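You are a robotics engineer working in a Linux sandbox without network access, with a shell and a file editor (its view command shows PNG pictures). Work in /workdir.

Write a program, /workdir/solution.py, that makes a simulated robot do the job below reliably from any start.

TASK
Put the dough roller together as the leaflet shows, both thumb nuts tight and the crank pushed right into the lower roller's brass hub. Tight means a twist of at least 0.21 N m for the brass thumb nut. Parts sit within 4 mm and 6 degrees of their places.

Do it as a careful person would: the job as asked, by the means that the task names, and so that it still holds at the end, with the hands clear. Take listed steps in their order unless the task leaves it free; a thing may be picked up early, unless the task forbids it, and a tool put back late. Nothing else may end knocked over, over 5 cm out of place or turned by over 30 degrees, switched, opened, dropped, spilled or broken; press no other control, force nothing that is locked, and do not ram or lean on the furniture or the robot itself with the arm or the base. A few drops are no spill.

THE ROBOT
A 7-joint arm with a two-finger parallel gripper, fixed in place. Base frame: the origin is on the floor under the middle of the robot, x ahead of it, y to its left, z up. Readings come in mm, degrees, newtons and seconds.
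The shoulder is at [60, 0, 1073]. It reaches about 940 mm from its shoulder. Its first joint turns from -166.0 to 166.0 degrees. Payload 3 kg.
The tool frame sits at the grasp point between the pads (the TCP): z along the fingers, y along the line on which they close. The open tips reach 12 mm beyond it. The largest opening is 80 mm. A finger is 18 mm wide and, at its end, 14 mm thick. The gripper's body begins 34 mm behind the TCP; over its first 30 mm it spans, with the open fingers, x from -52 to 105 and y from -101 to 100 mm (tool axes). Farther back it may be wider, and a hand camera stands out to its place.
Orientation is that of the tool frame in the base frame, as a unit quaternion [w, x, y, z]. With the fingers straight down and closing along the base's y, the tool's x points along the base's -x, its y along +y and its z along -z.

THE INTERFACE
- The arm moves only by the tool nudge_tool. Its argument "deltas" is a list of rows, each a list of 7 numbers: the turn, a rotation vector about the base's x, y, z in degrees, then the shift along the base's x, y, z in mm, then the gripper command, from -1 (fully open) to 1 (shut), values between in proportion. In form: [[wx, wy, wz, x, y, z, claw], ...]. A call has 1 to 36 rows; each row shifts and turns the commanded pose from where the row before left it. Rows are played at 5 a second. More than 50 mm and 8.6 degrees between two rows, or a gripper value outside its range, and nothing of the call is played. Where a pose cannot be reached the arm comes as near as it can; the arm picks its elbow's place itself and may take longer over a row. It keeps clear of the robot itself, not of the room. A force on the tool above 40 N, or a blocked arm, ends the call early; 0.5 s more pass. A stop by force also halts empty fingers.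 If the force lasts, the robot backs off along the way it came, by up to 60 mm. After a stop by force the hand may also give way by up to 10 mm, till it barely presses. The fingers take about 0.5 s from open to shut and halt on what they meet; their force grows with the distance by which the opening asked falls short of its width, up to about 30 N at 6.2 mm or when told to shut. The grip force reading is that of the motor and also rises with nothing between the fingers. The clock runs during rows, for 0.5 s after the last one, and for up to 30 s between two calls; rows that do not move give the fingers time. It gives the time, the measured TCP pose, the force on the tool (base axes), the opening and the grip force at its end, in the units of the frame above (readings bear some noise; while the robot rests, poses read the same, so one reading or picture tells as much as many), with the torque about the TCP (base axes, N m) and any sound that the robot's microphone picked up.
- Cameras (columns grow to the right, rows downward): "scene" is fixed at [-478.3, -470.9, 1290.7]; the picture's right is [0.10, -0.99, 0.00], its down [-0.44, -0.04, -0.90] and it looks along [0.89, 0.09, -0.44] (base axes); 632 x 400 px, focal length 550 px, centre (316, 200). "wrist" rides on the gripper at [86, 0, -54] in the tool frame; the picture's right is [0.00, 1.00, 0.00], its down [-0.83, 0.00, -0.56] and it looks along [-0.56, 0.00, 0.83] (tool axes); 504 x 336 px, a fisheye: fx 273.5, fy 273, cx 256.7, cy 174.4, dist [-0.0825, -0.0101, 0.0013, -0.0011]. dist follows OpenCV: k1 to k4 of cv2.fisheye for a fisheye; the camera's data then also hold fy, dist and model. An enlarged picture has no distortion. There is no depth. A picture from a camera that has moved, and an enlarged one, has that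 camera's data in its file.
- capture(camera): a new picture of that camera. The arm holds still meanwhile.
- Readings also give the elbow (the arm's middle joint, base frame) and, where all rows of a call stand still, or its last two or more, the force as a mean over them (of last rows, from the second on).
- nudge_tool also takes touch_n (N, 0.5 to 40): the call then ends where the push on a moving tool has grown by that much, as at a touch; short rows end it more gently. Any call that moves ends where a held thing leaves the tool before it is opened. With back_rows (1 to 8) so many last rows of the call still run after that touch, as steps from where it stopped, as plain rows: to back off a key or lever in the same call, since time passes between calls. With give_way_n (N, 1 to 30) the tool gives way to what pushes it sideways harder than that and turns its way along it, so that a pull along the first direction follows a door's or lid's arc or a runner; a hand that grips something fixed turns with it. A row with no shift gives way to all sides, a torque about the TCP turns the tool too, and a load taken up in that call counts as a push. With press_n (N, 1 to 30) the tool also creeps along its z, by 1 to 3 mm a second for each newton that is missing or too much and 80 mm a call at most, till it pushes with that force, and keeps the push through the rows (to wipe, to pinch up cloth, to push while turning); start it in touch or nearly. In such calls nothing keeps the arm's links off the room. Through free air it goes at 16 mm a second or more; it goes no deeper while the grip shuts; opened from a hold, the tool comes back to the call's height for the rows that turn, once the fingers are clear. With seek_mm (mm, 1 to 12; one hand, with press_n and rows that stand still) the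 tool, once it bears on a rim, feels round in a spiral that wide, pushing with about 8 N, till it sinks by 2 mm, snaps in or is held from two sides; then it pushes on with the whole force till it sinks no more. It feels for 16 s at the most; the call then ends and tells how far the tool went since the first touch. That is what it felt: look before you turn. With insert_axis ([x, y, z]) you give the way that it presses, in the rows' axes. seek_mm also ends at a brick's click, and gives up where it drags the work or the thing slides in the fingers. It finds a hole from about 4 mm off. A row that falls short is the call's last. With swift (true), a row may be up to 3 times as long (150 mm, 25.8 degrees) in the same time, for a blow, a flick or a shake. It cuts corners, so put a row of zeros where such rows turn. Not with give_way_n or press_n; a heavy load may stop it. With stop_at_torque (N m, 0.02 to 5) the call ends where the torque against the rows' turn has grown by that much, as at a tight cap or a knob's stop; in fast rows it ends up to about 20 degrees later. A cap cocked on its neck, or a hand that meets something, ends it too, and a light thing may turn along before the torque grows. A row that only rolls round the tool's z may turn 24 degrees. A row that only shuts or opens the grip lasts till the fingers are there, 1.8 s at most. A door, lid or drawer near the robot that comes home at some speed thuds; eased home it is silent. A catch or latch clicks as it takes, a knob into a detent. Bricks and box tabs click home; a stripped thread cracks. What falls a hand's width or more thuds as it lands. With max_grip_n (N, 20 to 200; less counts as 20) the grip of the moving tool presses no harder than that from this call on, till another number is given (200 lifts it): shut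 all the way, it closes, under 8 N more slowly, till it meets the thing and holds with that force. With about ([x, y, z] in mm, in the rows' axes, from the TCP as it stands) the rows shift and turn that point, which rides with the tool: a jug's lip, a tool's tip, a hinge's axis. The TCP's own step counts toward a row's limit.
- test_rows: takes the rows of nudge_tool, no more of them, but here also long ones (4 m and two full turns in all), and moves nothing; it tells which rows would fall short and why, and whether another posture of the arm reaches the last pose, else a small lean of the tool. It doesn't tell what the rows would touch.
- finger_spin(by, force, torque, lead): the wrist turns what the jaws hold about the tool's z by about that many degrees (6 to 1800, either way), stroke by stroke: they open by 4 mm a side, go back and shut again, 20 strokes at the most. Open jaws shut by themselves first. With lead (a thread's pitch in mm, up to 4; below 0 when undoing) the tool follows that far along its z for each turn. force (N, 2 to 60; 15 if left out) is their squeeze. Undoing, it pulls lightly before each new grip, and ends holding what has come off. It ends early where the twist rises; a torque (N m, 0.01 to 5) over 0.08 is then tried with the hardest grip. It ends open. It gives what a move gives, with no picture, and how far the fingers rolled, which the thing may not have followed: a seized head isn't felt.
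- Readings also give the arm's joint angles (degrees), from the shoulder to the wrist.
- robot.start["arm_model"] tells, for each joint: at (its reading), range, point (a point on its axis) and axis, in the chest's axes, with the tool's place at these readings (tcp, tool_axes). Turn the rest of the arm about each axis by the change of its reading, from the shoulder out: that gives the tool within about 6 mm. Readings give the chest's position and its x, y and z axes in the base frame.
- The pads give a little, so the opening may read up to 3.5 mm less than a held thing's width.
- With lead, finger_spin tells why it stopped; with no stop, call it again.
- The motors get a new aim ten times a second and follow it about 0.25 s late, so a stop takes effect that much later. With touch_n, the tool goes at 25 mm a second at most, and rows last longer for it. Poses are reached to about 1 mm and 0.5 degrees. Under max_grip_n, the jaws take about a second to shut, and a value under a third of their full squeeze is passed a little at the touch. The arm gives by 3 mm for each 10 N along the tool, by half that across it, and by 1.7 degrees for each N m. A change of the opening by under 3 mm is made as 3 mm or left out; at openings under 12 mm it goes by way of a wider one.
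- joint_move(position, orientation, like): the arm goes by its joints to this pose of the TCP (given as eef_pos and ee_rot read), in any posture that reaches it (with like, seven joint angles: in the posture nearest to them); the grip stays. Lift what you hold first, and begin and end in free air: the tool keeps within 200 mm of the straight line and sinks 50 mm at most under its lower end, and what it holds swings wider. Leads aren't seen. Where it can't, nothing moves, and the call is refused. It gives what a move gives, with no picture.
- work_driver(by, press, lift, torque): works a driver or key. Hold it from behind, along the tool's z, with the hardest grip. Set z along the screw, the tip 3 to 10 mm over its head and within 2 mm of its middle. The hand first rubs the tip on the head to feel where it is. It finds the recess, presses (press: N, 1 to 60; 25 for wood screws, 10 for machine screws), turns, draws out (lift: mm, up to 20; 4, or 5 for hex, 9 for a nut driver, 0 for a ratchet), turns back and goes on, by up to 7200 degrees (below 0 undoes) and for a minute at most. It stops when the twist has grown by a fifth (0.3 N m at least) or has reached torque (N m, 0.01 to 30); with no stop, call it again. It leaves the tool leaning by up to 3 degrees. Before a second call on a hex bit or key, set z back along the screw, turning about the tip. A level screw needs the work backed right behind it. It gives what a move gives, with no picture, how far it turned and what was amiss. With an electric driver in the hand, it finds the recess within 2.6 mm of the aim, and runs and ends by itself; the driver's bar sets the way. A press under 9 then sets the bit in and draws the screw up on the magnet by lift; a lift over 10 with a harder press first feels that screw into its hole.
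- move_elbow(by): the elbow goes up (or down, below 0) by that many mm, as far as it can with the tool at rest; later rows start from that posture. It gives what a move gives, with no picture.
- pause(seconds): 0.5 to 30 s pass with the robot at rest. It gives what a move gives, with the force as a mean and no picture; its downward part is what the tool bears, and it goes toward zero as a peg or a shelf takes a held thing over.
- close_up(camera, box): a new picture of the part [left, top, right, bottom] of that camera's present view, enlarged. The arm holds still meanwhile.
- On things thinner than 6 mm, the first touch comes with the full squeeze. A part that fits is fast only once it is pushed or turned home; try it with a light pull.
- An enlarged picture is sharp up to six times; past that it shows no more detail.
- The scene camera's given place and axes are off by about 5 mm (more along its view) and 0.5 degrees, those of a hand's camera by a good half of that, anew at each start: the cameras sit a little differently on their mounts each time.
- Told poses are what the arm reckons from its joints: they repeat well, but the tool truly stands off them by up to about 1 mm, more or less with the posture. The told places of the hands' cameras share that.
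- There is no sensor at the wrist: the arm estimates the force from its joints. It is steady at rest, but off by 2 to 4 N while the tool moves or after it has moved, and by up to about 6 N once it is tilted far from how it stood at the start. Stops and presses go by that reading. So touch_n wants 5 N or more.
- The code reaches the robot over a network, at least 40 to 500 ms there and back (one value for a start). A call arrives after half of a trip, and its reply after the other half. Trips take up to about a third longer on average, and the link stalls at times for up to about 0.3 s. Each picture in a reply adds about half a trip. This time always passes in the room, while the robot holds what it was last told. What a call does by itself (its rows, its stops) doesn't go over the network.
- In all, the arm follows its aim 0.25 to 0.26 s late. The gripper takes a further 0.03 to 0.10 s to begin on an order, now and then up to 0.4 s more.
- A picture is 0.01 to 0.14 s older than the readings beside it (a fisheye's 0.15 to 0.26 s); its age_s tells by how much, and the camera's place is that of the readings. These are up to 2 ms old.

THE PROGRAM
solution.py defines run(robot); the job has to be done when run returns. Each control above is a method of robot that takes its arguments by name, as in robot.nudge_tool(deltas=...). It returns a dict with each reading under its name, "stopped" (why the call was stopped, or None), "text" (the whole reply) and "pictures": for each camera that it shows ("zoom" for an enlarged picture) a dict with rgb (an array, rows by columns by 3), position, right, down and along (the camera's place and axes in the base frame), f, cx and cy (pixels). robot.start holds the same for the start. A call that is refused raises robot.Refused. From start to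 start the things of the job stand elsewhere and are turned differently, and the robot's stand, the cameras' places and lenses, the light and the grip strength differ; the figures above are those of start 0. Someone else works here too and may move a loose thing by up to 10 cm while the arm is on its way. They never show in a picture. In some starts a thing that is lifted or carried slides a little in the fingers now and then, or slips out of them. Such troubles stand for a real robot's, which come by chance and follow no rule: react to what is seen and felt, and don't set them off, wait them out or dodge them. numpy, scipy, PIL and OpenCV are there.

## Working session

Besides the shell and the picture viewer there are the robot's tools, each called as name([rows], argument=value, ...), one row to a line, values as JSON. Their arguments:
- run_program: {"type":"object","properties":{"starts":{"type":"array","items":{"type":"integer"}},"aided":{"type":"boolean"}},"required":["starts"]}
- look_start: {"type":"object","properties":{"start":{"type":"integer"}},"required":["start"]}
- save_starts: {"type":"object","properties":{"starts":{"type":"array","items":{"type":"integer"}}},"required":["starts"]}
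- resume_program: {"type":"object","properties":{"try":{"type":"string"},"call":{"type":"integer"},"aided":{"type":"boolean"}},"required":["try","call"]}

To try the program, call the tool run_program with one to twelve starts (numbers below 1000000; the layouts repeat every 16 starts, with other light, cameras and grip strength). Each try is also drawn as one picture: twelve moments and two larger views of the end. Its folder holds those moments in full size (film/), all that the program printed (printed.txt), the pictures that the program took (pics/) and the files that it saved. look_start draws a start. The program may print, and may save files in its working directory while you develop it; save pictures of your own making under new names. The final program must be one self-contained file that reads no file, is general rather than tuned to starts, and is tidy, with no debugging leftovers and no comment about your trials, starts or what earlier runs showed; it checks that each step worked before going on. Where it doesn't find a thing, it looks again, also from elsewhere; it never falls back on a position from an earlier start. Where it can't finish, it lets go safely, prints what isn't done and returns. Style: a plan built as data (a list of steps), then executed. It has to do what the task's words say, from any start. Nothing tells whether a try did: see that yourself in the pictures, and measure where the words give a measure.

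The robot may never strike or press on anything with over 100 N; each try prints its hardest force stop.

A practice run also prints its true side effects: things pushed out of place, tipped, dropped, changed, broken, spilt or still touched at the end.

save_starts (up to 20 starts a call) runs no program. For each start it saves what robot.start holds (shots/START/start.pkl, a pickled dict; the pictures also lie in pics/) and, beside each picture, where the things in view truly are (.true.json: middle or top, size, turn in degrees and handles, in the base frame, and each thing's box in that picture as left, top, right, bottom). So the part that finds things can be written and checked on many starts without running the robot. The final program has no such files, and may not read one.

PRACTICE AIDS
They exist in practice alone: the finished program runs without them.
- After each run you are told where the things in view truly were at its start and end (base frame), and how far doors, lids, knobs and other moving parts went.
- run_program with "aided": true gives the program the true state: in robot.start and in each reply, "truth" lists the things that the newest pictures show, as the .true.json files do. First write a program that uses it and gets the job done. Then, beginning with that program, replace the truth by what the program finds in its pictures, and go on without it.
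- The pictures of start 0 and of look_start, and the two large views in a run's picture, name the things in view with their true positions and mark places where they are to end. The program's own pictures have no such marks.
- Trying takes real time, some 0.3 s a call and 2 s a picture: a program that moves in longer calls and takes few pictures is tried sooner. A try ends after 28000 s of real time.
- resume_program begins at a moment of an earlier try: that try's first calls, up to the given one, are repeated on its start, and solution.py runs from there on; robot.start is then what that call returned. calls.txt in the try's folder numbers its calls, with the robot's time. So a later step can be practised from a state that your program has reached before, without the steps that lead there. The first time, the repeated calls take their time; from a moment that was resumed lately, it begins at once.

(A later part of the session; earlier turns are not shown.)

```bash
cd /workdir && cat src/20_vision.py
```

```text
# ---------------------------------------------------------------- pictures and model fitting


class View:
    """A picture with its camera. mend is the correction of the camera's told place."""

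    def __init__(self, picture, mend):
        self.rgb = np.asarray(picture["rgb"])
        self.size = np.array(self.rgb.shape[1::-1])
        self.told = shift(*picture["position"])
        left, _, right = np.linalg.svd(np.array([picture[axis] for axis in ("right", "down", "along")]).T)
        self.told[:3, :3] = left @ right
        self.mend = mend
        self.focal = np.array([picture["f"], picture.get("fy") or picture["f"]])
        self.middle = np.array([picture["cx"], picture["cy"]])
        self.dist = picture.get("dist")
        self.image = cv2.GaussianBlur(np.sqrt(self.rgb.astype(np.float32) / 255), (0, 0), 1.0)
        self.covers = []                 # (shape, pose) of the hand and what else rides with the camera
        self.tool = self.told @ inverse(MOUNT)
        self.edge_maps = {}

    @property
    def camera(self):
        return self.told @ self.mend

    @property
    def eye(self):
        return self.camera[:3, 3]

    def project(self, points, camera=None):
        local = carry(inverse(self.camera if camera is None else camera), points)
        if self.dist is None:
            return self.middle + self.focal * local[..., :2] / np.maximum(local[..., 2:], 1.0)
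        reach = np.linalg.norm(local[..., :2], axis=-1, keepdims=True) + 1e-9
        angle = np.minimum(np.arctan2(reach, local[..., 2:]), 1.4)
        bent = angle * np.polyval([*self.dist[::-1], 1], angle ** 2)
        return self.middle + self.focal * bent * local[..., :2] / reach

    def inside(self, pixels, border=6):
        return ((pixels > border) & (pixels < self.size - border)).all(-1)

    def scale(self, points):
        """Pixels per mm at these points."""
        return self.focal[0] / np.linalg.norm(points - self.eye, axis=-1)

    def silhouette(self, shape, pose, border):
        """The pixels that a shape covers, with a border of that many round it."""
        mask, share = np.zeros(self.size[::-1], np.uint8), np.arange(6)[:, None] / 6
        rims = shape.faces[:, :, None] * (1 - share) + np.roll(shape.faces, -1, 1)[:, :, None] * share
        for rim in self.project(carry(pose, rims.reshape(-1, 18, 3))).round().astype(np.int32):
            cv2.fillPoly(mask, [rim], 1)
        return cv2.dilate(mask, cv2.getStructuringElement(cv2.MORPH_ELLIPSE, (2 * border + 1,) * 2)) > 0

    def edges(self, shape, pose, others=(), most=500):
        """The shape's edge points that this picture shows, and the edges' directions, in its own axes."""
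        chosen = shape.facing(carry(inverse(pose), self.eye))
        chosen = chosen[self.inside(self.project(carry(pose, shape.points[chosen])))]
        chosen = chosen[np.linspace(0, len(chosen) - 1, min(len(chosen), 2 * most)).astype(int)]
        for margin, group in ((1.0, self.covers), (-0.3, others)):
            for other, place in group:
                back = inverse(place)
                points = carry(back @ pose, shape.points[chosen])
                chosen = chosen[~other.hides(points, carry(back, self.eye), margin)]
        chosen = chosen[np.linspace(0, len(chosen) - 1, min(len(chosen), most)).astype(int)]
        return shape.points[chosen], shape.tangents[chosen]

    def across(self, points, tangents):
        """Where edge points lie in the picture, and the unit vectors across the edges there."""
        pixels = self.project(points)
        along = unit(self.project(points + 0.05 * tangents) - pixels)
        return pixels, along[..., ::-1] * (-1, 1)

    def nearest_edges(self, pixels, normals, reach):
        """How far along each normal the likeliest edge lies, in pixels, and how clear it is (0 to 1)."""
        offsets = np.arange(-np.ceil(reach) - 1, np.ceil(reach) + 1.1, 0.5)
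        profile = 0.0
        for side in (-2, 0, 2):
            at = (pixels + side * normals[:, ::-1] * (1, -1))[:, None] + offsets[:, None] * normals[:, None]
            profile = profile + cv2.remap(self.image, at.astype(np.float32), None, cv2.INTER_LINEAR,
                                          borderMode=cv2.BORDER_REPLICATE) / 3
        change = np.linalg.norm(profile[:, 2:] - profile[:, :-2], axis=2)
        before, at, after, offsets = change[:, :-2], change[:, 1:-1], change[:, 2:], offsets[2:-2]
        merit = np.where((at > before) & (at >= after), np.sqrt(at) * np.exp(-(offsets / reach) ** 2), 0)
        best = np.arange(len(pixels)), merit.argmax(1)
        bend = np.minimum(before[best] - 2 * at[best] + after[best], -1e-9)
        found = offsets[best[1]] + np.clip(0.25 * (before[best] - after[best]) / bend, -0.5, 0.5)
        return found, np.where(merit[best] > 0, np.clip((at[best] - 0.004) / 0.015, 0, 1), 0)

    def edginess(self, pixels, normals, reach):
        """How clear an edge with each normal lies within reach of each pixel (0 to 1)."""
        if reach not in self.edge_maps:
            right, down = (cv2.Sobel(self.image, -1, dx, 1 - dx, scale=1 / 8) for dx in (1, 0))
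            change = [np.linalg.norm(right * np.cos(a) + down * np.sin(a), axis=2) for a in np.arange(8) * np.pi / 8]
            disc = cv2.getStructuringElement(cv2.MORPH_ELLIPSE, (2 * reach - 1,) * 2)
            clear = [np.tanh(np.maximum(change[k] - 1.5 * change[k - 4] - 0.002, 0) / 0.015) for k in range(8)]
            self.edge_maps[reach] = np.array([cv2.GaussianBlur(cv2.dilate(one.astype(np.float32), disc), (0, 0),
                                                               0.5 * reach) for one in clear])
        way = np.rint(np.arctan2(normals[:, 1], normals[:, 0]) * 8 / np.pi).astype(int) % 8
        at = np.clip(np.rint(pixels).astype(int), 0, self.size - 1)
        return self.edge_maps[reach][way, at[..., 1], at[..., 0]]


@dataclass
class Fit:
    pose: np.ndarray
    support: float                       # the share of the model's edge points that lie on an edge of the picture
    count: int                           # how many edge points were in view


def fit(shape, pose, views, slack, reaches=(3, 2, 1.2, 0.7, 0.5), others=(), pivot=None, mend_slack=None):
    """Moves the pose till the shape's edges lie on those of the pictures.

    slack is the expected error of the pose along and about the pivot's axes (by default its own).
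    With mend_slack the cameras' common correction is fitted too.
    """
    pivot = pose if pivot is None else pivot
    slack = np.r_[slack, np.zeros(6) if mend_slack is None else mend_slack]
    free = np.flatnonzero(slack)
    state, rest, mend = np.zeros(12), inverse(pivot) @ pose, views[0].mend.copy()

    def placed(values):
        return pivot @ nudged(values[:6]) @ rest

    def misses(values):
        here, mended = placed(values), mend @ nudged(values[6:])
        return np.concatenate([((view.project(carry(here, points), view.told @ mended) - seen) * normals).sum(1)
                               for view, points, seen, normals in matches])

    support, count = 0.0, 0
    for reach in reaches:
        matches, weights, grains = [], [], []
        here = placed(state)
        for view in views:
            points, tangents = view.edges(shape, here, others)
            if len(points) > 5:
                pixels, normals = view.across(carry(here, points), tangents @ here[:3, :3].T)
                scale = view.scale(carry(here, points))
                found, clear = view.nearest_edges(pixels, normals, max(2.0, reach * np.median(scale)))
                matches.append((view, points, pixels + found[:, None] * normals, normals / scale[:, None]))
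                weights.append(clear)
                grains.append(1 / scale)
        if not matches:
            return Fit(pose, 0.0, 0)
        weights, grains, miss = np.concatenate(weights), np.concatenate(grains), misses(state)
        slopes = np.array([(misses(state + 0.01 * np.eye(12)[k]) - miss) / 0.01 for k in free]).T
        change, left = np.zeros(len(free)), miss
        width = np.maximum(0.35 * reach, 0.6 * grains)
        for _ in range(8):
            pull = weights / (1 + (left / width) ** 2) / width ** 2 / 12
            change = -np.linalg.solve(slopes.T @ (slopes * pull[:, None]) + np.diag(slack[free] ** -2.0),
                                      slopes.T @ (pull * miss) + state[free] / slack[free] ** 2)
            left = miss + slopes @ change
        state[free] += change
        if mend_slack is not None:
            views[0].mend[:] = mend @ nudged(state[6:])
        support, count = np.mean(weights * (abs(left) < np.maximum(0.4, grains))), len(left)
    return Fit(placed(state), support, count)


def lattice(spans, step):
    """All points of a grid round zero that reaches as far as the spans."""
    axes = [step * np.arange(-(span // step), span // step + 1) for span in spans]
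    return np.array(np.meshgrid(*axes)).reshape(len(axes), -1).T


def locate(shape, pose, views, spans, others=(), pivot=None, step=1.0, tries=3):
    """Finds a shape that may be off its pose by the spans, along and about the pivot's axes.

    The default pivot is the shape's middle with the base's axes. The likeliest poses of a grid are fitted.
    """
    pivot = shift(*carry(pose, shape.middle)) if pivot is None else pivot
    spans, rest = np.array(spans, float), inverse(pivot) @ pose
    offsets = lattice(spans[:3], step) @ pivot[:3, :3].T
    guesses = []
    for angles in lattice(spans[3:], np.degrees(2 * step / shape.radius)):
        turned = pivot @ turn(angles) @ rest
        scores = []
        for view in views:
            points, tangents = view.edges(shape, turned, others, most=150)
            if len(points) > 5:
                points = carry(turned, points)
                _, normals = view.across(points, tangents @ turned[:3, :3].T)
                reach = max(1, round(0.6 * step * view.scale(pivot[:3, 3])))
                scores.append(view.edginess(view.project(points + offsets[:, None]), normals, reach))
        if scores:
            scores = np.hstack(scores).mean(1)
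            guesses += [(scores[k], shift(*offsets[k]) @ turned) for k in np.argsort(-scores)[:12]]
    starts = []
    for _, guess in sorted(guesses, key=lambda one: -one[0]):
        corners = carry(guess, shape.corners)
        if len(starts) < tries and all(abs(corners - carry(one, shape.corners)).max() > 2.5 * step for one in starts):
            starts.append(guess)
    reaches = [reach for reach in (6, 4, 2.5, 1.6, 1.0, 0.7, 0.5, 0.5) if reach < 2 * step]
    fits = [fit(shape, start, views, np.minimum(spans / 2, 5), reaches, others, pivot) for start in starts]
    return max(fits, key=lambda one: one.support, default=Fit(pose, 0.0, 0))
```

```bash
cd /workdir && cat src/30_arm.py src/35_survey.py
```

```text
# ---------------------------------------------------------------- the arm and its camera

OPEN = 80.0
ARM_RADIUS = 52.0


def lean(tool):
    """The angle between the fingers and straight down."""
    return np.degrees(np.arctan2(np.hypot(*tool[:2, 2]), -tool[2, 2]))


def attitude(tool):
    """Splits a tool's orientation into its yaw and its tilt (a level rotation vector)."""
    tilt = lean(tool) * unit(np.cross(-Z, tool[:3, 2]))
    return heading(-(turn(-tilt) @ tool)[:3, 0]), tilt


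class Arm:
    def __init__(self, robot):
        self.robot = robot
        self.claw = -1.0
        self.mend = np.eye(4)
        self.lens = View(robot.start["pictures"]["wrist"], self.mend)
        self.note(robot.start)
        model = robot.start["arm_model"]
        self.home, self.home_pose, self.limits = np.array(model["at"]), self.pose, np.array(model["range"])
        self.pivots = np.array(model["point"]) + robot.start["chest position"]
        self.axes = unit(np.array(model["axis"]))
        self.shoulder = self.pivots[0]

    def note(self, reply, meant=None):
        """Takes in a reply. aim follows the commanded pose, drawn a little towards the measured one."""
        self.reply = reply
        w, x, y, z = reply["ee_rot"]
        self.pose = shift(*reply["eef_pos"])
        self.pose[:3, :3] = Rotation.from_quat([x, y, z, w]).as_matrix()
        self.gap = reply["finger_gap"]
        self.force = np.array(reply["ft_force"], float)
        self.aim = self.pose
        if meant is not None and not reply["stopped"]:
            angle, offset = step_between(meant, self.pose)
            if np.linalg.norm(offset) < 1.5 and np.linalg.norm(angle) < 0.7:
                self.aim = stepped(meant, 0.25 * angle, 0.25 * offset)
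        return reply

    def rows(self, start, goals, mm=45.0, degrees=8.0):
        rows = []
        for goal in goals:
            angle, offset = step_between(start, goal)
            count = int(max(1, np.ceil(np.linalg.norm(offset) / mm), np.ceil(np.linalg.norm(angle) / degrees)))
            rows += [[*map(float, np.r_[angle, offset] / count), self.claw]] * count
            start = goal
        return rows

    def play(self, rows, **options):
        """Plays rows in as many calls as it takes; tells why they were stopped, if they were."""
        for first in range(0, len(rows), 36):
            part, meant = rows[first:first + 36], self.aim
            for row in part:
                meant = stepped(meant, row[:3], row[3:6])
            if self.note(self.robot.nudge_tool(deltas=part, **options), meant)["stopped"]:
                break
        return self.reply["stopped"]

    def still(self, count=1):
        return [[0.0] * 6 + [self.claw]] * count

    def go(self, *goals, mm=45.0, degrees=8.0, **options):
        return self.play(self.rows(self.aim, goals, mm, degrees), **options)

    def settle(self, goal, mm=0.3, axes=(X, Y), tries=4):
        """In free air: goes to the goal, then shifts on till the measured place is right along these axes."""
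        self.go(goal)
        if apart(self.pose, goal)[1] > 0.6:
            self.go(goal)
        for _ in range(tries):
            miss = np.array(axes) @ (goal[:3, 3] - self.pose[:3, 3])
            if not mm < np.linalg.norm(miss) < 3:
                break
            self.go(shift(*(0.8 * miss @ np.array(axes))) @ self.aim)

    def open_to(self, width, **options):
        self.claw = float(np.clip(1 - 2 * width / OPEN, -1, 1))
        self.play(self.still(2), **options)

    def polar(self, pose):
        """Radius, bearing and height of the TCP, the yaw that the wrist can take there, and the tilt."""
        offset = pose[:3, 3] - self.shoulder
        bearing = heading(offset)
        yaw, tilt = attitude(pose)
        return np.array([np.hypot(*offset[:2]), bearing, pose[2, 3], wrapped(yaw - bearing, 45), *tilt[:2]])

    def arc(self, start, goal):
        """Poses that lead round the shoulder from start to goal, turning the wrist the way that it can."""
        a, b = self.polar(start), self.polar(goal)
        length = np.linalg.norm((b - a)[:3] * (1, np.radians(max(a[0], b[0])), 1))
        angle = abs(b[1] + b[3] - a[1] - a[3]) + np.linalg.norm(b[4:] - a[4:])
        poses = []
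        for radius, bearing, z, yaw, *tilt in np.linspace(a, b, int(max(length / 44, angle / 7.9)) + 2)[1:]:
            x, y, _ = self.shoulder + carry(turn(bearing * Z), radius * X)
            poses.append(shift(x, y, z) @ turn([*tilt, 0]) @ downward(bearing + yaw))
        return poses

    def links(self, angles):
        """The joints' points and axes, and the tool's pose, at these joint angles."""
        moved, pivots, axes = np.eye(4), [], []
        for pivot, axis, change in zip(self.pivots, self.axes, angles - self.home):
            pivots.append(carry(moved, pivot))
            axes.append(moved[:3, :3] @ axis)
            joint = turn(change * axis)
            joint[:3, 3] = pivot - joint[:3, :3] @ pivot
            moved = moved @ joint
        return np.array(pivots), np.array(axes), moved @ self.home_pose

    def posture(self, goal):
        """With the elbow up: the degrees that the joints have to spare at this pose (below zero if it is
        out of reach), and the middles of balls that hold the wrist and the forearm."""
        _, bearing, _, yaw, _, _ = self.polar(goal)
        usual = np.array([bearing, 20, 0, 125, 0, 40, -yaw])
        ease = np.array([1, 1, 0.3, 1, 0.6, 1, 1])
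        angles = usual.copy()
        for _ in range(12):
            pivots, axes, pose = self.links(angles)
            angle, offset = step_between(pose, goal)
            miss = np.r_[offset / 8, angle]
            if np.linalg.norm(miss) < 0.1:
                break
            slopes = np.hstack([np.radians(np.cross(axes, pose[:3, 3] - pivots)) / 8, axes]).T * ease
            change = ease * (slopes.T @ np.linalg.solve(slopes @ slopes.T + 1e-3 * np.eye(6), miss))
            angles = angles + change * min(1, 25 / abs(change).max())
        spare = min((angles - self.limits[:, 0]).min(), (self.limits[:, 1] - angles).min(), angles[3] - 45,
                    100 - abs(angles[4]))
        middles = [pivots[5] + along * (pivots[3] - pivots[5]) + aside * axes[5]
                   for along in (0, 0.15, 0.3, 0.5) for aside in (-80, -40, 0, 40, 80)]
        return spare if np.linalg.norm(miss) < 0.3 else -1.0, np.array(middles)

    def look(self, points=None, border=5.0):
        """A wrist picture: the whole view, or an enlarged one that holds these points and a border round them."""
        if points is None:
            picture = self.robot.capture(camera="wrist")["pictures"]["wrist"]
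        else:
            points = np.vstack([points + border * way for way in (X, -X, Y, -Y, Z, -Z)])
            pixels = self.lens.project(points, self.pose @ MOUNT @ self.mend)
            low = np.clip(pixels.min(0) - 4, 0, self.lens.size - 24)
            high = np.clip(pixels.max(0) + 4, low + 24, self.lens.size)
            reply = self.robot.close_up(camera="wrist", box=[int(v) for v in (*low, *high)])
            picture = reply["pictures"]["zoom"]
        view = View(picture, self.mend)
        view.covers = [(fingers_shape(round(self.gap)), view.tool)]
        return view


def aimed(target, yaw, pitch, distance):
    """The tool pose whose camera looks straight at the target from that far."""
    camera = downward(yaw, pitch) @ MOUNT
    camera[:3, 3] = target - distance * camera[:3, 2]
    return camera @ inverse(MOUNT)



# ---------------------------------------------------------------- finding things by their colours

TABLE, WOOD, GREEN, PALE, BRASS, BLACK, RED, TAKEN = range(8)
# log(red / green), log(green / blue) and log(brightness) as against the table's, then their spreads
TINTS = np.array([(0, 0, 0, 0.07, 0.05, 0.4), (-0.19, 0.28, 0.15, 0.08, 0.09, 0.4), (-0.82, 0.04, -0.2, 0.16, 0.1, 0.4),
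                  (-0.37, -0.04, 0.35, 0.08, 0.06, 0.28), (-0.12, 0.85, -0.1, 0.15, 0.22, 0.5),
                  (-0.38, -0.11, -0.48, 0.09, 0.05, 0.22), (0.42, 0, 0, 0.12, 0.07, 0.4)], np.float32)
TABLE_TINT = (0.45, 0.15)
SMALL = 35.0                             # the colours of a thing with a smaller radius don't tell how it is turned


def colours_of(rgb):
    """For each pixel, how likely each of the colours is."""
    red, green, blue = np.log(cv2.GaussianBlur(rgb.astype(np.float32), (0, 0), 0.8) + 6).transpose(2, 0, 1)
    tints = np.dstack([red - green, green - blue, (red + green + blue) / 3])
    table = np.array([*TABLE_TINT, 4.6])
    for window in (0.14, 0.1, 0.07, 0.05):
        chosen = tints[(abs(tints[..., :2] - table[:2]) < window).all(2)]
        table = np.median(chosen, axis=0) if len(chosen) > 1500 else table
    misfit = ((((tints - table)[:, :, None] - TINTS[:, :3]) / TINTS[:, 3:]) ** 2).sum(3)
    odds = (1 + misfit / 6) ** -5
    odds = np.dstack([odds, np.full(red.shape, 1e-3)])
    return (odds / odds.sum(2, keepdims=True)).astype(np.float32)


def places_within(corners, step, margin=0.0):
    """The points of a level grid that lie inside a convex outline."""
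    places = lattice(np.ptp(corners, axis=0) / 2, step) + (corners.min(0) + corners.max(0)) / 2
    sides = ConvexHull(corners).equations
    return places[(places @ sides[:, :2].T + sides[:, 2]).max(1) < -margin]


class Survey:
    """Wide pictures of the table, in which one thing after another is found and then blanked out."""

    def __init__(self, views, table, shoulder):
        self.views, self.table = views, table
        self.colours = [colours_of(view.rgb) for view in views]
        for view, colours in zip(views, self.colours):
            rows, columns = np.indices(colours.shape[:2])
            colours[np.hypot(columns - view.middle[0], rows - view.middle[1]) > 0.93 * view.focal[0]] = 0
            colours[view.silhouette(*view.covers[0], 8) | (rows > 0.88 * len(rows))] = 0
            colours[[0, -1]] = colours[:, [0, -1]] = 0
        cells = lattice((1000, 1000), 10) + shoulder[:2]
        mask = self.share(self.at_height(cells)[:, None], [TABLE]).reshape(201, 201) > 0.6
        _, labels, sizes, _ = cv2.connectedComponentsWithStats(cv2.erode(mask.astype(np.uint8), None))
        top = cells[labels.ravel() == 1 + sizes[1:, -1].argmax()] if mask.sum() > 400 else cells
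        self.ground = top[ConvexHull(top).vertices]

    def at_height(self, places):
        return np.insert(places, 2, self.table, axis=-1)

    def share(self, points, colours):
        """For each set of points, the share that the pictures show in one of these colours. Near views count more."""
        found, seen = 0.0, 0.0
        for view, shown in zip(self.views, self.colours):
            columns, rows = np.moveaxis(np.clip(view.project(points) + 0.5, 0, view.size - 1).astype(int), -1, 0)
            mean = shown[rows, columns].mean(1) * view.scale(points.mean(1))[:, None] ** 3
            found, seen = found + mean[:, colours].sum(1), seen + mean.sum(1)
        return found / (seen + 0.03)

    def blank(self, thing):
        """Takes a found thing out of the pictures."""
        own = [colour for colour, _ in thing.kind.looks]
        others = ~np.isin(range(8), own) & (TABLE not in own)
        for view, shown in zip(self.views, self.colours):
            covered = view.silhouette(thing.shape, thing.pose, 2)
            kept = shown * others
            # Another colour only counts as something else in front of the thing where it fills a patch.
            patch = cv2.morphologyEx(kept.sum(2), cv2.MORPH_OPEN, np.ones((7, 7))) > 0.6
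            gone = covered & ~patch
            shown[gone] = 0.3 * shown[gone].sum(1, keepdims=True) * np.eye(8)[TAKEN]

    def likeliest(self, kind, rest):
        """The pose on the table at which a kind's colours match best, and how well (0 to 1)."""
        colours, shape = [colour for colour, _ in kind.looks], kind.shape
        middle = carry(rest, kind.looks[0][1]).mean(0)
        rest, step = shift(*(-middle * (1, 1, 0))) @ rest, np.clip(shape.radius / 12, 4, 10)
        main = carry(rest, kind.looks[0][1])
        footprint, ways = carry(rest, shape.corners) * (1, 1, 0), ring(2, (0, 0), 1, 0, 8)
        rim = footprint[(footprint @ ways.T).argmax(0)] + 8 * ways
        rim = np.vstack([rim, (rim + np.roll(rim, 1, 0)) / 2])
        places = self.at_height(places_within(self.ground, step, shape.radius / 3 - 10))
        showing = places[self.share(places[:, None] + middle[2] * Z, colours[:1]) > 0.25]
        hollow = np.linalg.norm(main[:, :2], axis=1).min()
        places = places[KDTree(showing).query(places, distance_upper_bound=hollow + 1)[0] < np.inf]
        yaws = np.arange(0, 360, np.degrees(2 * step / shape.radius)) if shape.radius > SMALL else (0, 45)
        few = main[np.linspace(0, len(main) - 1, 6).astype(int)]
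        guesses = [(np.zeros(1), SAME, np.zeros((1, 3)))]
        for yaw in yaws if len(places) else ():
            turned = turn(yaw * Z)
            rough = self.share(places[:, None] + carry(turned, few), colours[:1])
            chosen = places[np.argsort(-rough)[:400]]
            if TABLE in colours:
                rough *= self.share(places[:, None] + carry(turned @ rest, kind.looks[-1][1][::3]), [TABLE])
                chosen = places[np.argsort(-rough)[:100]]
            inside = [self.share(chosen[:, None] + carry(turned @ rest, points), [colour])
                      for colour, points in kind.looks]
            outside = self.share(chosen[:, None] + carry(turned, rim), colours[:1]) * (TABLE not in colours)
            guesses.append((np.prod(inside, axis=0) ** (1 / len(inside)) * (1 - 0.8 * outside), turned, chosen))
        scores, turned, chosen = max(guesses, key=lambda guess: guess[0].max())
        return scores.max(), shift(*chosen[scores.argmax()]) @ turned @ rest
```

```bash
cd /workdir && cat src/40_world.py src/60_plan.py
```

```text
# ---------------------------------------------------------------- the things and the room between them

SAME = np.eye(4)
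HALF_TURNS = (SAME, turn(180 * Z))
PITCHES = (0, 4, -4, 8, -8, 12, -12, 16, -16, 24, 32)


@dataclass
class Grasp:
    cost: float
    pose: np.ndarray                     # of the tool, in the part's axes
    width: float                         # the jaws' gap when they hold


def grasps(width, places, yaws, best=0, rolls=(0,), cost=0):
    """Grasps from above, each with a cost that grows with its lean from the best pitch."""
    return [Grasp(cost + (abs(pitch - best) + abs(wrapped(roll, 0, 180))) / 8,
                  shift(*place) @ turn(roll * X) @ downward(yaw, pitch), width)
            for place in places for yaw in yaws for pitch in PITCHES for roll in rolls]


def tilts(width, half, height, yaws):
    """Grasps for a toppled part: slanting ones that turn it up by a quarter turn, and upright ones that move it.

    half is half the part's length across the jaws. The nearer a grasp leads to standing, the less it costs.
    """
    low = 21.0                           # a slanting hand needs its TCP this far over the table
    ways = ((5, 55, 1, low), (5, -35, -1, low), (8, 145, 1, height - low), (8, -125, -1, height - low),
            (12, 90, 1, height / 2), (12, -90, -1, height / 2), (12, 180, 0, height - low))
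    return [Grasp(cost, turn(yaw * Z) @ shift(side * (low - half), 0, z) @ downward(0, pitch), width)
            for yaw in yaws for cost, pitch, side, z in ways]


def dots(xs, ys, zs, counts):
    """A grid of points between these limits."""
    return box(*(np.linspace(*ends, count) for ends, count in zip((xs, ys, zs), counts)))


def level(half_x, half_y, z, counts):
    return dots((-half_x, half_x), (-half_y, half_y), (z, z), (*counts, 1))


@dataclass(eq=False)
class Kind:
    name: str
    shape: Shape
    looks: list                          # (colour, points in the shape's axes that show it)
    count: int = 1
    grasps: list = ()
    twins: tuple = HALF_TURNS            # the turns that make no difference to its seat
    play: tuple = (10, 1.5, 8, 1, 16, 1)  # how far it may have slid in the jaws, in the tool's axes
    rests: tuple = (SAME,)               # how it can lie on the table, the right way up first
    lying: tuple = ()                    # for each rest, the edges that show clearly, where these are not all
    tilts: list = ()

    @property
    def spins(self):
        """The twins that turn it about its own z."""
        return [twin for twin in self.twins if twin[2, 2] > 0.999]

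    def seen(self, pose):
        """The shape to look for when it lies loose at this pose."""
        return min(zip(self.rests, self.lying), key=lambda pair: abs(pair[0][2, 2] - pose[2, 2]), default=(0, self.shape))[1]


ROLLS = (0, 10, -10, 20, -20, 30, -30)
ALONG, ACROSS, ROUND = (0, 180), (90, -90), range(0, 360, 30)
FIXTURES = ("frame", "leaflet")
CRADLE_LIFT = 5.2                        # the cradle holds the rollers this far off the table
ON_SIDE = (shift(z=12.5) @ turn(90 * Y), shift(z=15.9) @ turn(90 * X))
HANDLE_GRASPS = grasps(15.0, box((52,), (CRANK_THROW,), (5, 7)), ALONG)
BOARD = np.outer((10, 45), (0, 0.55, 1))[:, None]
BARREL_LOOKS = (PALE, level(64, 9, 6, (7, 2)))
KINDS = {kind.name: kind for kind in (
    Kind("frame", FRAME,
         [(WOOD, level(104, 67, 22, (6, 4))), (GREEN, dots((-85, 85), (-24, 24), (45, 145), (2, 2, 4)))]),
    Kind("leaflet", LEAFLET,
         [(PALE, np.vstack(level(180, 0, 0, (9, 1)) + BOARD)), (PALE, np.vstack(level(200, 0, 0, (2, 1)) + BOARD)),
          (TABLE, level(200, 0, 0, (7, 1)) - 12 * Y), (TABLE, level(225, 12, 0, (2, 3)))], twins=(SAME,)),
    Kind("bridge plate", PLATE, [(GREEN, level(90, 29, 6, (7, 3)))], grasps=grasps(13.8, [(0, 0, 21)], ALONG)),
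    Kind("cradle", CRADLE, [(WOOD, box((-88, -80, 80, 88), (-60, -52, -16, 0, 16, 52, 60), (24,)))]),
    Kind("drive roller", DRIVE, [BARREL_LOOKS, (BRASS, level(8, 4, 0, (3, 2)) + 112 * X)],
         grasps=grasps(44.4, [(0, 0, 3)], ALONG, 16, ROLLS) + grasps(44.4, [(26, 0, 3)], ALONG, 4, ROLLS, cost=2),
         twins=tuple(turn(roll * X) for roll in ROLLS), rests=(shift(z=BARREL),), lying=(DRIVE_ENDS,)),
    Kind("flour pan", PAN, [(PALE, level(70, 51, 12, (6, 4)))],
         grasps=grasps(2.5, box((0,), (-53.7, 53.7), (19,)), ALONG)
         + grasps(2.5, box((-25, 25), (-53.7, 53.7), (19,)), ALONG, cost=1.5)
         + grasps(2.5, box((-72.7, 72.7), (0,), (19,)), ACROSS, cost=2), play=(8, 0.4, 5, 0.6, 8, 0.6)),
    Kind("plain roller", PLAIN, [BARREL_LOOKS, (PALE, box((-94, -82, 82, 94), (0,), (2,)))],
         grasps=grasps(44.4, [(0, 0, 3)], ALONG, 8, ROLLS),
         twins=tuple(turn(roll * X) @ half for roll in ROLLS for half in HALF_TURNS),
         rests=(shift(z=BARREL),), lying=(PLAIN_ENDS,)),
    Kind("crank", CRANK,
         [(RED, level(18, 3, 0, (5, 2)) + (58, CRANK_THROW, 0)),
          (PALE, np.vstack([box((5, 14, 23), (0,), (0,)), box((32,), (0, 12, 24, 36), (0,))]))],
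         grasps=HANDLE_GRASPS + grasps(15.0, box((52,), (CRANK_THROW,), (-5, -7)), ALONG, rolls=(180,))
         + grasps(4.2, [(32.1, 27, 6)], ACROSS, cost=2) + grasps(4.2, [(32.1, 27, -6)], ACROSS, rolls=(180,), cost=2),
         twins=tuple(turn(roll * X) for roll in range(0, 360, 90)), play=(8, 1.5, 6, 14, 10, 1),
         rests=(shift(z=8), shift(z=8) @ turn(180 * X))),
    Kind("bearing block", BLOCK, [(PALE, dots((-8, 8), (-9, 9), (6, 40), (2, 2, 4)))], count=4,
         grasps=grasps(24.8, [(0, 0, 42)], ACROSS) + grasps(23.7, [(0, 0, 47)], ALONG, cost=2),
         rests=(SAME, *ON_SIDE, shift(z=46.4) @ turn(180 * Y)),
         tilts=tilts(24.8, 15.9, 46.4, ACROSS) + tilts(31.5, 12.5, 46.4, ALONG)),
    Kind("pressure pad", PAD, [(BLACK, dots((-8, 8), (-9, 9), (4, 13), (3, 3, 2)))], count=2,
         grasps=grasps(24.2, [(0, 0, 21)], ACROSS) + grasps(31.5, box((-9, 9), (0,), (16,)), ALONG, cost=2),
         rests=(SAME, *ON_SIDE), tilts=tilts(24.2, 15.9, 15.7, ACROSS) + tilts(31.5, 12.5, 15.7, ALONG)),
    Kind("thumb nut", NUT, [(BRASS, ring(2, (0, 0), 9, 14, 10))], count=2, grasps=grasps(28.8, [(0, 0, 16)], ROUND),
         twins=tuple(turn(yaw * Z) for yaw in ROUND), play=(8, 1.5, 6, 1, 16, 0),
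         rests=(SAME, shift(z=14.3) @ turn(90 * Y), shift(z=16.8) @ turn(180 * Y)),
         lying=(NUT, NUT_SIDE, NUT_UNDER), tilts=tilts(28.8, 14.3, 16.8, ROUND)),
)}


@dataclass(eq=False)
class Thing:
    kind: Kind
    pose: np.ndarray
    doubt: float = 3.0                   # how far off its pose may be
    seat: np.ndarray = None              # its place in the frame's axes, once it sits there
    stray: bool = False                  # it lies on the frame, but not in a seat

    @property
    def shape(self):
        return self.kind.shape

    @property
    def middle(self):
        return carry(self.pose, self.shape.middle)


class Trouble(Exception):
    """Something did not go as planned; the step has to be tried again."""


MOST_LEAN = 57.0
TABLE_DEPTH = 333.0                      # roughly how far the table lies under the shoulder; the frame tells it exactly


@dataclass
class World:
    """What stands where, and the ways that the hand can take between it."""

    arm: Arm
    table: float                         # its height
    things: list
    ground: np.ndarray = None            # the table's outline

    CRUISE = 58.0                        # the hand travels above the height of the loose parts
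    MARGIN = 12.0                        # and keeps this far from all else

    def all(self, name):
        return [thing for thing in self.things if thing.kind.name == name]

    def loose(self, name):
        """The parts of that name that are still to be fitted; one that lies on the frame comes first."""
        things = [thing for thing in self.all(name) if thing.seat is None]
        return [thing for thing in things if thing.stray] or things

    @property
    def frame(self):
        return self.all("frame")[0]

    @property
    def built(self):
        return [thing for thing in self.things if thing.seat is not None]

    def move_frame(self, pose):
        self.frame.pose = pose
        for thing in self.built:
            thing.pose = pose @ thing.seat

    def near(self, place, but=None, reach=200):
        """(shape, pose) of the things that may hide something at this place."""
        return [(thing.shape, thing.pose) for thing in self.things
                if thing is not but and np.linalg.norm(thing.middle - place) < thing.shape.radius + reach]

    def room(self, bodies, things=None, floor=0.0):
        """The least room between these (shape, pose) and the things or the table."""
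        least = FAR
        for shape, pose in bodies:
            corners = carry(pose, shape.corners)
            low, high = corners.min(0), corners.max(0)
            least = min(least, low[2] - self.table - floor)
            for thing in self.things if things is None else things:
                other = carry(thing.pose, thing.shape.corners)
                if np.maximum(other.min(0) - high, low - other.max(0)).max() - thing.doubt < least:
                    least = min(least, thing.shape.gap_to(shape, inverse(thing.pose) @ pose) - thing.doubt)
        return least

    def hand_room(self, tool, gap, things=None, floor=0.0):
        return self.room([(HAND, tool), (fingers_shape(round(gap)), tool)], things, floor)

    def spare(self, tool):
        """The degrees that the joints have to spare at a pose; below zero where the arm can't be."""
        spare, middles = self.arm.posture(tool)
        rooms = [thing.shape.distance(carry(inverse(thing.pose), middles)).min() - thing.doubt - ARM_RADIUS
                 for thing in self.things if thing.shape.radius > 100]
        return min([spare] + rooms)

    def leg(self, pose, height, pull):
        """Poses that lead up from a pose to a height, eased towards a handier posture where a joint's range ends."""
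        poses, inward = [pose], unit((self.arm.shoulder - pose[:3, 3]) * (1, 1, 0))
        while poses[-1][2, 3] < height - 0.1:
            pose = shift(z=min(35, height - pose[2, 3])) @ pose
            for _ in range(8):
                if self.arm.posture(pose)[0] > 2:
                    break
                radius, _, _, yaw, _, _ = self.arm.polar(pose)
                pose = stepped(pose, -3 * int((yaw - 45) / 130) * Z, 10 * np.sign(radius - 500) * inward)
            poses.append(pose)
        return poses + [shift(*(part * inward)) @ pose for part in range(40, pull + 1, 40)]

    def route(self, goal, load=None):
        """The lowest clear way to a goal: up, round the shoulder and down. load is (shape, pose in the hand)."""
        start = self.arm.aim
        riders = [(HAND, SAME), (fingers_shape(round(self.arm.gap)), SAME)] + ([load] if load else [])

        def room(tool, floor=0.0):
            return self.room([(shape, tool @ pose) for shape, pose in riders], floor=floor)

        def clear(poses, margin, floor=0.0):
            between = (stepped(one, *(share * part for part in step_between(one, other)))
                       for one, other in zip(poses, poses[1:]) for share in (1 / 3, 2 / 3))
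            return all(room(pose, floor) > margin for pose in chain(poses, between)) \
                and all(self.spare(pose) > 0 for pose in poses)

        ends = min(room(start), room(goal), 4.0) - 2.0
        if apart(start, goal)[0] < 15 and apart(start, goal)[1] < 15 and ends > 0:
            return [goal]
        lowest = max(start[2, 3], goal[2, 3])
        ways = [(rise + 1.5 * pull, rise, pull) for rise in range(0, 330, 22) for pull in (0, 40, 80, 160)]
        for _, rise, pull in sorted(ways):
            if lowest + rise < self.table + 420 or rise == 0:
                up, down = self.leg(start, lowest + rise, pull), self.leg(goal, lowest + rise, pull)
                across = self.arm.arc(up[-1], down[-1])
                if clear(up[-1:] + across, self.MARGIN, self.CRUISE - self.MARGIN) \
                        and clear(up[1:], ends) and clear(down[1:], ends):
                    return up[1:] + up[-1:] + across + down[::-1]
        raise Trouble("no clear way for the arm")

    def viewpoint(self, points, yaw, pitch, distance, but=None, swing=180):
        """The clear tool pose, near to a wished one, from which the camera sees these points best."""
        middle, best, limit = (points.min(0) + points.max(0)) / 2, None, np.inf
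        others = self.near(middle, but)
        wishes = lattice((swing, 40, 20), 20) * (1, 0.6, 2) + (0, 0, 40)
        costs = abs(wishes) @ (1 / 120, 1 / 40, 1 / 80)
        for k in np.argsort(costs):
            tool = aimed(middle, *(wishes[k] + (yaw, pitch, distance)))
            if costs[k] < limit and self.hand_room(tool, self.arm.gap, floor=self.CRUISE - 20) > self.MARGIN + 3:
                hidden = np.zeros(len(points), bool)
                for other, place in others:
                    hidden |= other.hides(carry(inverse(place), points), (inverse(place) @ tool @ MOUNT)[:3, 3], -0.3)
                if costs[k] + 4 * hidden.mean() < limit and self.spare(tool) > 4:
                    best, limit = tool, costs[k] + 4 * hidden.mean()
        if best is None:
            raise Trouble("no place to look from")
        return best

    def above(self, tool):
        """Where the hand stops for a look on its way down to a grasp."""
        return shift(z=max(48, self.table + self.CRUISE + TIP + 10 - tool[2, 3])) @ tool

    def taking(self, thing, grasp, without=None):
        """(cost, opening) of a grasp on a thing where it lies, or None if the hand doesn't get there."""
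        tool = thing.pose @ grasp.pose
        others = [other for other in self.things if other not in (thing, without)]
        if lean(tool) > MOST_LEAN:
            return None
        for cost, slack in ((0, 16), (1, 10)):
            opening = grasp.width + slack
            room = self.hand_room(tool, opening, others, -FAR)
            if room > 1 + cost and self.hand_room(tool, opening, [replace(thing, doubt=1.0)]) > 0.9:
                spare = min(self.spare(tool), self.spare(self.above(tool)))
                return (cost + max(0, 6 - room) / 2 + max(0, 15 - spare) / 5, opening) if spare > 2 else None
        return None

    def placing(self, step, grasp, limit=np.inf):
        """(cost, seat in the frame's axes, the distance from it at which the hand has to let go), or None."""
        kind, frame, best, opening = KINDS[step.part], self.frame, None, grasp.width + 7
        fitted = [frame] + self.built
        around = [thing for thing in self.things if thing not in fitted and thing.kind is not kind]
        way = frame.pose[:3, :3] @ step.way
        shorts = np.arange(0, step.drop + 0.1, 1.0)
        tools = [(frame.pose @ step.seat @ twin @ grasp.pose, twin) for twin in kind.twins]
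        costs = [abs(tool[2, 1]) * 6 + abs(self.arm.polar(tool)[3] - 45) / 200 for tool, _ in tools]
        for k in np.argsort(costs):
            tool, twin = tools[k]
            if costs[k] > limit or lean(tool) > 50:
                continue
            first = bisect_left(shorts, True, key=lambda d: self.hand_room(shift(*(d * way)) @ tool, opening, fitted) > 0)
            if first < len(shorts):
                ends = [shift(*(distance * way)) @ tool for distance in (shorts[first], step.hover)]
                room = min(self.hand_room(end, opening, around) for end in ends)
                room = min(room, self.room([(kind.shape, ends[1] @ inverse(grasp.pose))], around))
                room = min([room] + [self.hand_room(shift(z=z) @ ends[1], opening, fitted) - 2 for z in (0, 30, 60)])
                spare = min(self.spare(end) for end in ends)
                cost = costs[k] + shorts[first] / 2 + max(0, 6 - room) / 2 + max(0, 15 - spare) / 5
                if room > 0 and spare > 2 and cost < limit:
                    best, limit = (cost, step.seat @ twin, shorts[first]), cost
        return best

    def crank_fits(self, roll):
        """Whether the hand can put the crank into a socket that is turned by this angle, once all else is built."""
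        things = [thing for thing in self.things if not thing.kind.grasps]
        things += [Thing(KINDS[step.part], self.frame.pose @ step.seat, 0.3, step.seat) for step in PLAN[:-1] if step.part]
        steps = (replace(PLAN[-1], seat=PLAN[-1].seat @ turn((roll + more) * X)) for more in (-3, 3))
        return all(any(replace(self, things=things).placing(step, grasp) for grasp in HANDLE_GRASPS) for step in steps)

    def choose(self, step):
        """The best (thing, grasp, opening) that leads straight to a step's seat, or None."""
        best, limit = None, np.inf
        for grasp in sorted(KINDS[step.part].grasps, key=lambda one: one.cost):
            takings = [(self.taking(thing, grasp), thing) for thing in self.loose(step.part) if grasp.cost < limit]
            takings = [(grasp.cost + taking[0], taking[1], thing) for taking, thing in takings if taking]
            if takings:
                cost, opening, thing = min(takings, key=lambda one: one[0])
                placing = self.placing(step, grasp, limit - cost)
                if placing:
                    best, limit = (thing, grasp, opening), cost + placing[0]
        return best

    def spot(self, part, grasp):
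        """A free pose on the table at which a part can be put down from this grasp and taken anew, or None."""
        kind, others = part.kind, [thing for thing in self.things if thing is not part]
        places = np.insert(places_within(self.ground, 35, kind.shape.radius + 40), 2, self.table, axis=1)
        free = np.min([thing.shape.distance(carry(inverse(thing.pose), places + 10 * Z)) for thing in others], 0)
        radii = np.linalg.norm((places - self.arm.shoulder)[:, :2], axis=1)
        merit = np.minimum(free, 125) - abs(radii - 520) / 6 - np.linalg.norm(places - self.frame.middle, axis=1) / 20
        for rest in kind.rests:
            onward = kind.grasps[:1] if rest is kind.rests[0] else [one for one in kind.tilts if one.cost < grasp.cost]
            rest = min((rest @ spin for spin in kind.spins), key=lambda one: lean(one @ grasp.pose))
            for place in places[np.argsort(-merit)[:12]] if lean(rest @ grasp.pose) < MOST_LEAN else ():
                things = [Thing(kind, shift(*place) @ turn(yaw * Z) @ rest) for yaw in ROUND]
                for thing in sorted(things, key=lambda one: abs(self.arm.polar(one.pose @ grasp.pose)[3] - 45)):
                    if self.room([(kind.shape, thing.pose)], others, -FAR) > 20 and self.taking(thing, grasp, part) \
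                            and (not onward or any(self.taking(thing, one, part) for one in onward)):
                        return thing.pose
        return None

    def choose_aside(self, step):
        """(thing, grasp, opening) for moving a step's part to where it can be taken, or else what is in its way."""
        parts = self.loose(step.part)
        hindrances = (other for other in self.things for part in parts
                      if other.seat is None and other.kind.grasps and other is not part
                      and np.linalg.norm(other.middle - part.middle) < 200
                      and any(self.taking(part, grasp, other) for grasp in (*part.kind.grasps, *part.kind.tilts)))
        for things in (parts, hindrances):
            for thing in things:
                takings = [(self.taking(thing, grasp), grasp) for grasp in (*thing.kind.grasps, *thing.kind.tilts)]
                takings = [(grasp.cost + taking[0], grasp, taking[1]) for taking, grasp in takings if taking]
                for _, grasp, opening in sorted(takings, key=lambda one: one[0])[:6]:
                    if self.spot(thing, grasp) is not None:
                        return thing, grasp, opening
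        return None


# ---------------------------------------------------------------- the plan


@dataclass
class Step:
    text: str
    action: str                          # the method of Job that does it
    part: str = None
    seat: np.ndarray = None              # the part's place in the frame's axes
    hover: float = 0.0                   # the distance from the seat at which the part is still free
    drop: float = 0.0                    # the distance from the seat at which it may be let go
    spans: tuple = (2, 2, 8, 3, 3, 3)    # how far from the seat it is looked for, along and about the seat's axes
    way: tuple = (0, 0, 1)               # from the seat to where the part comes from
    beyond: float = 2.5                  # how far past the seat the hand feels for the stop


LOWER_AXLE, UPPER_AXLE, NUT_SEAT, SOCKET_DEPTH = 89.3, 136.3, 166.5, 25.5
ROLLER_SPANS, NUT_SPANS = (4, 2, 8, 0, 4, 2), (2, 2, 8, 3, 3, 0)
PLAN = [
    Step("find the frame and the leaflet", "find_frame"),
    Step("measure the frame", "measure_frame"),
    Step("find the parts", "find_parts"),
    Step("choose the crank's side", "choose_side"),
    Step("flour pan onto the base", "put_in", "flour pan", shift(z=22), 142, 7),
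    Step("first lower bearing block", "put_in", "bearing block", shift(SLOT_X, 0, 50.5), 112, 48),
    Step("second lower bearing block", "put_in", "bearing block", shift(-SLOT_X, 0, 50.5), 112, 48),
    Step("drive roller", "put_in", "drive roller", shift(z=LOWER_AXLE), 100, 4, ROLLER_SPANS),
    Step("turn its socket within the hand's reach", "turn_socket"),
    Step("first upper bearing block", "put_in", "bearing block", shift(SLOT_X, 0, 97.5), 65, 6),
    Step("second upper bearing block", "put_in", "bearing block", shift(-SLOT_X, 0, 97.5), 65, 6),
    Step("plain roller", "put_in", "plain roller", shift(z=UPPER_AXLE), 53, 3, ROLLER_SPANS),
    Step("first pressure pad", "put_in", "pressure pad", shift(SLOT_X, 0, 144.5), 19, 9),
    Step("second pressure pad", "put_in", "pressure pad", shift(-SLOT_X, 0, 144.5), 19, 9),
    Step("bridge plate", "put_in", "bridge plate", shift(z=160.5), 28, 3),
    Step("first thumb nut", "put_in", "thumb nut", shift(*STUDS[0], NUT_SEAT + 7.3), 15, 2, NUT_SPANS),
    Step("second thumb nut", "put_in", "thumb nut", shift(*STUDS[1], NUT_SEAT + 7.3), 15, 2, NUT_SPANS),
    Step("tighten both thumb nuts", "tighten"),
    Step("measure the frame again", "measure_frame"),
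    Step("crank into the brass hub", "put_crank", "crank", shift(HUB_END - SOCKET_DEPTH, 0, LOWER_AXLE),
         SOCKET_DEPTH + 7, 0, (8, 1, 1, 180, 1, 1), way=(1, 0, 0), beyond=8),
]
```

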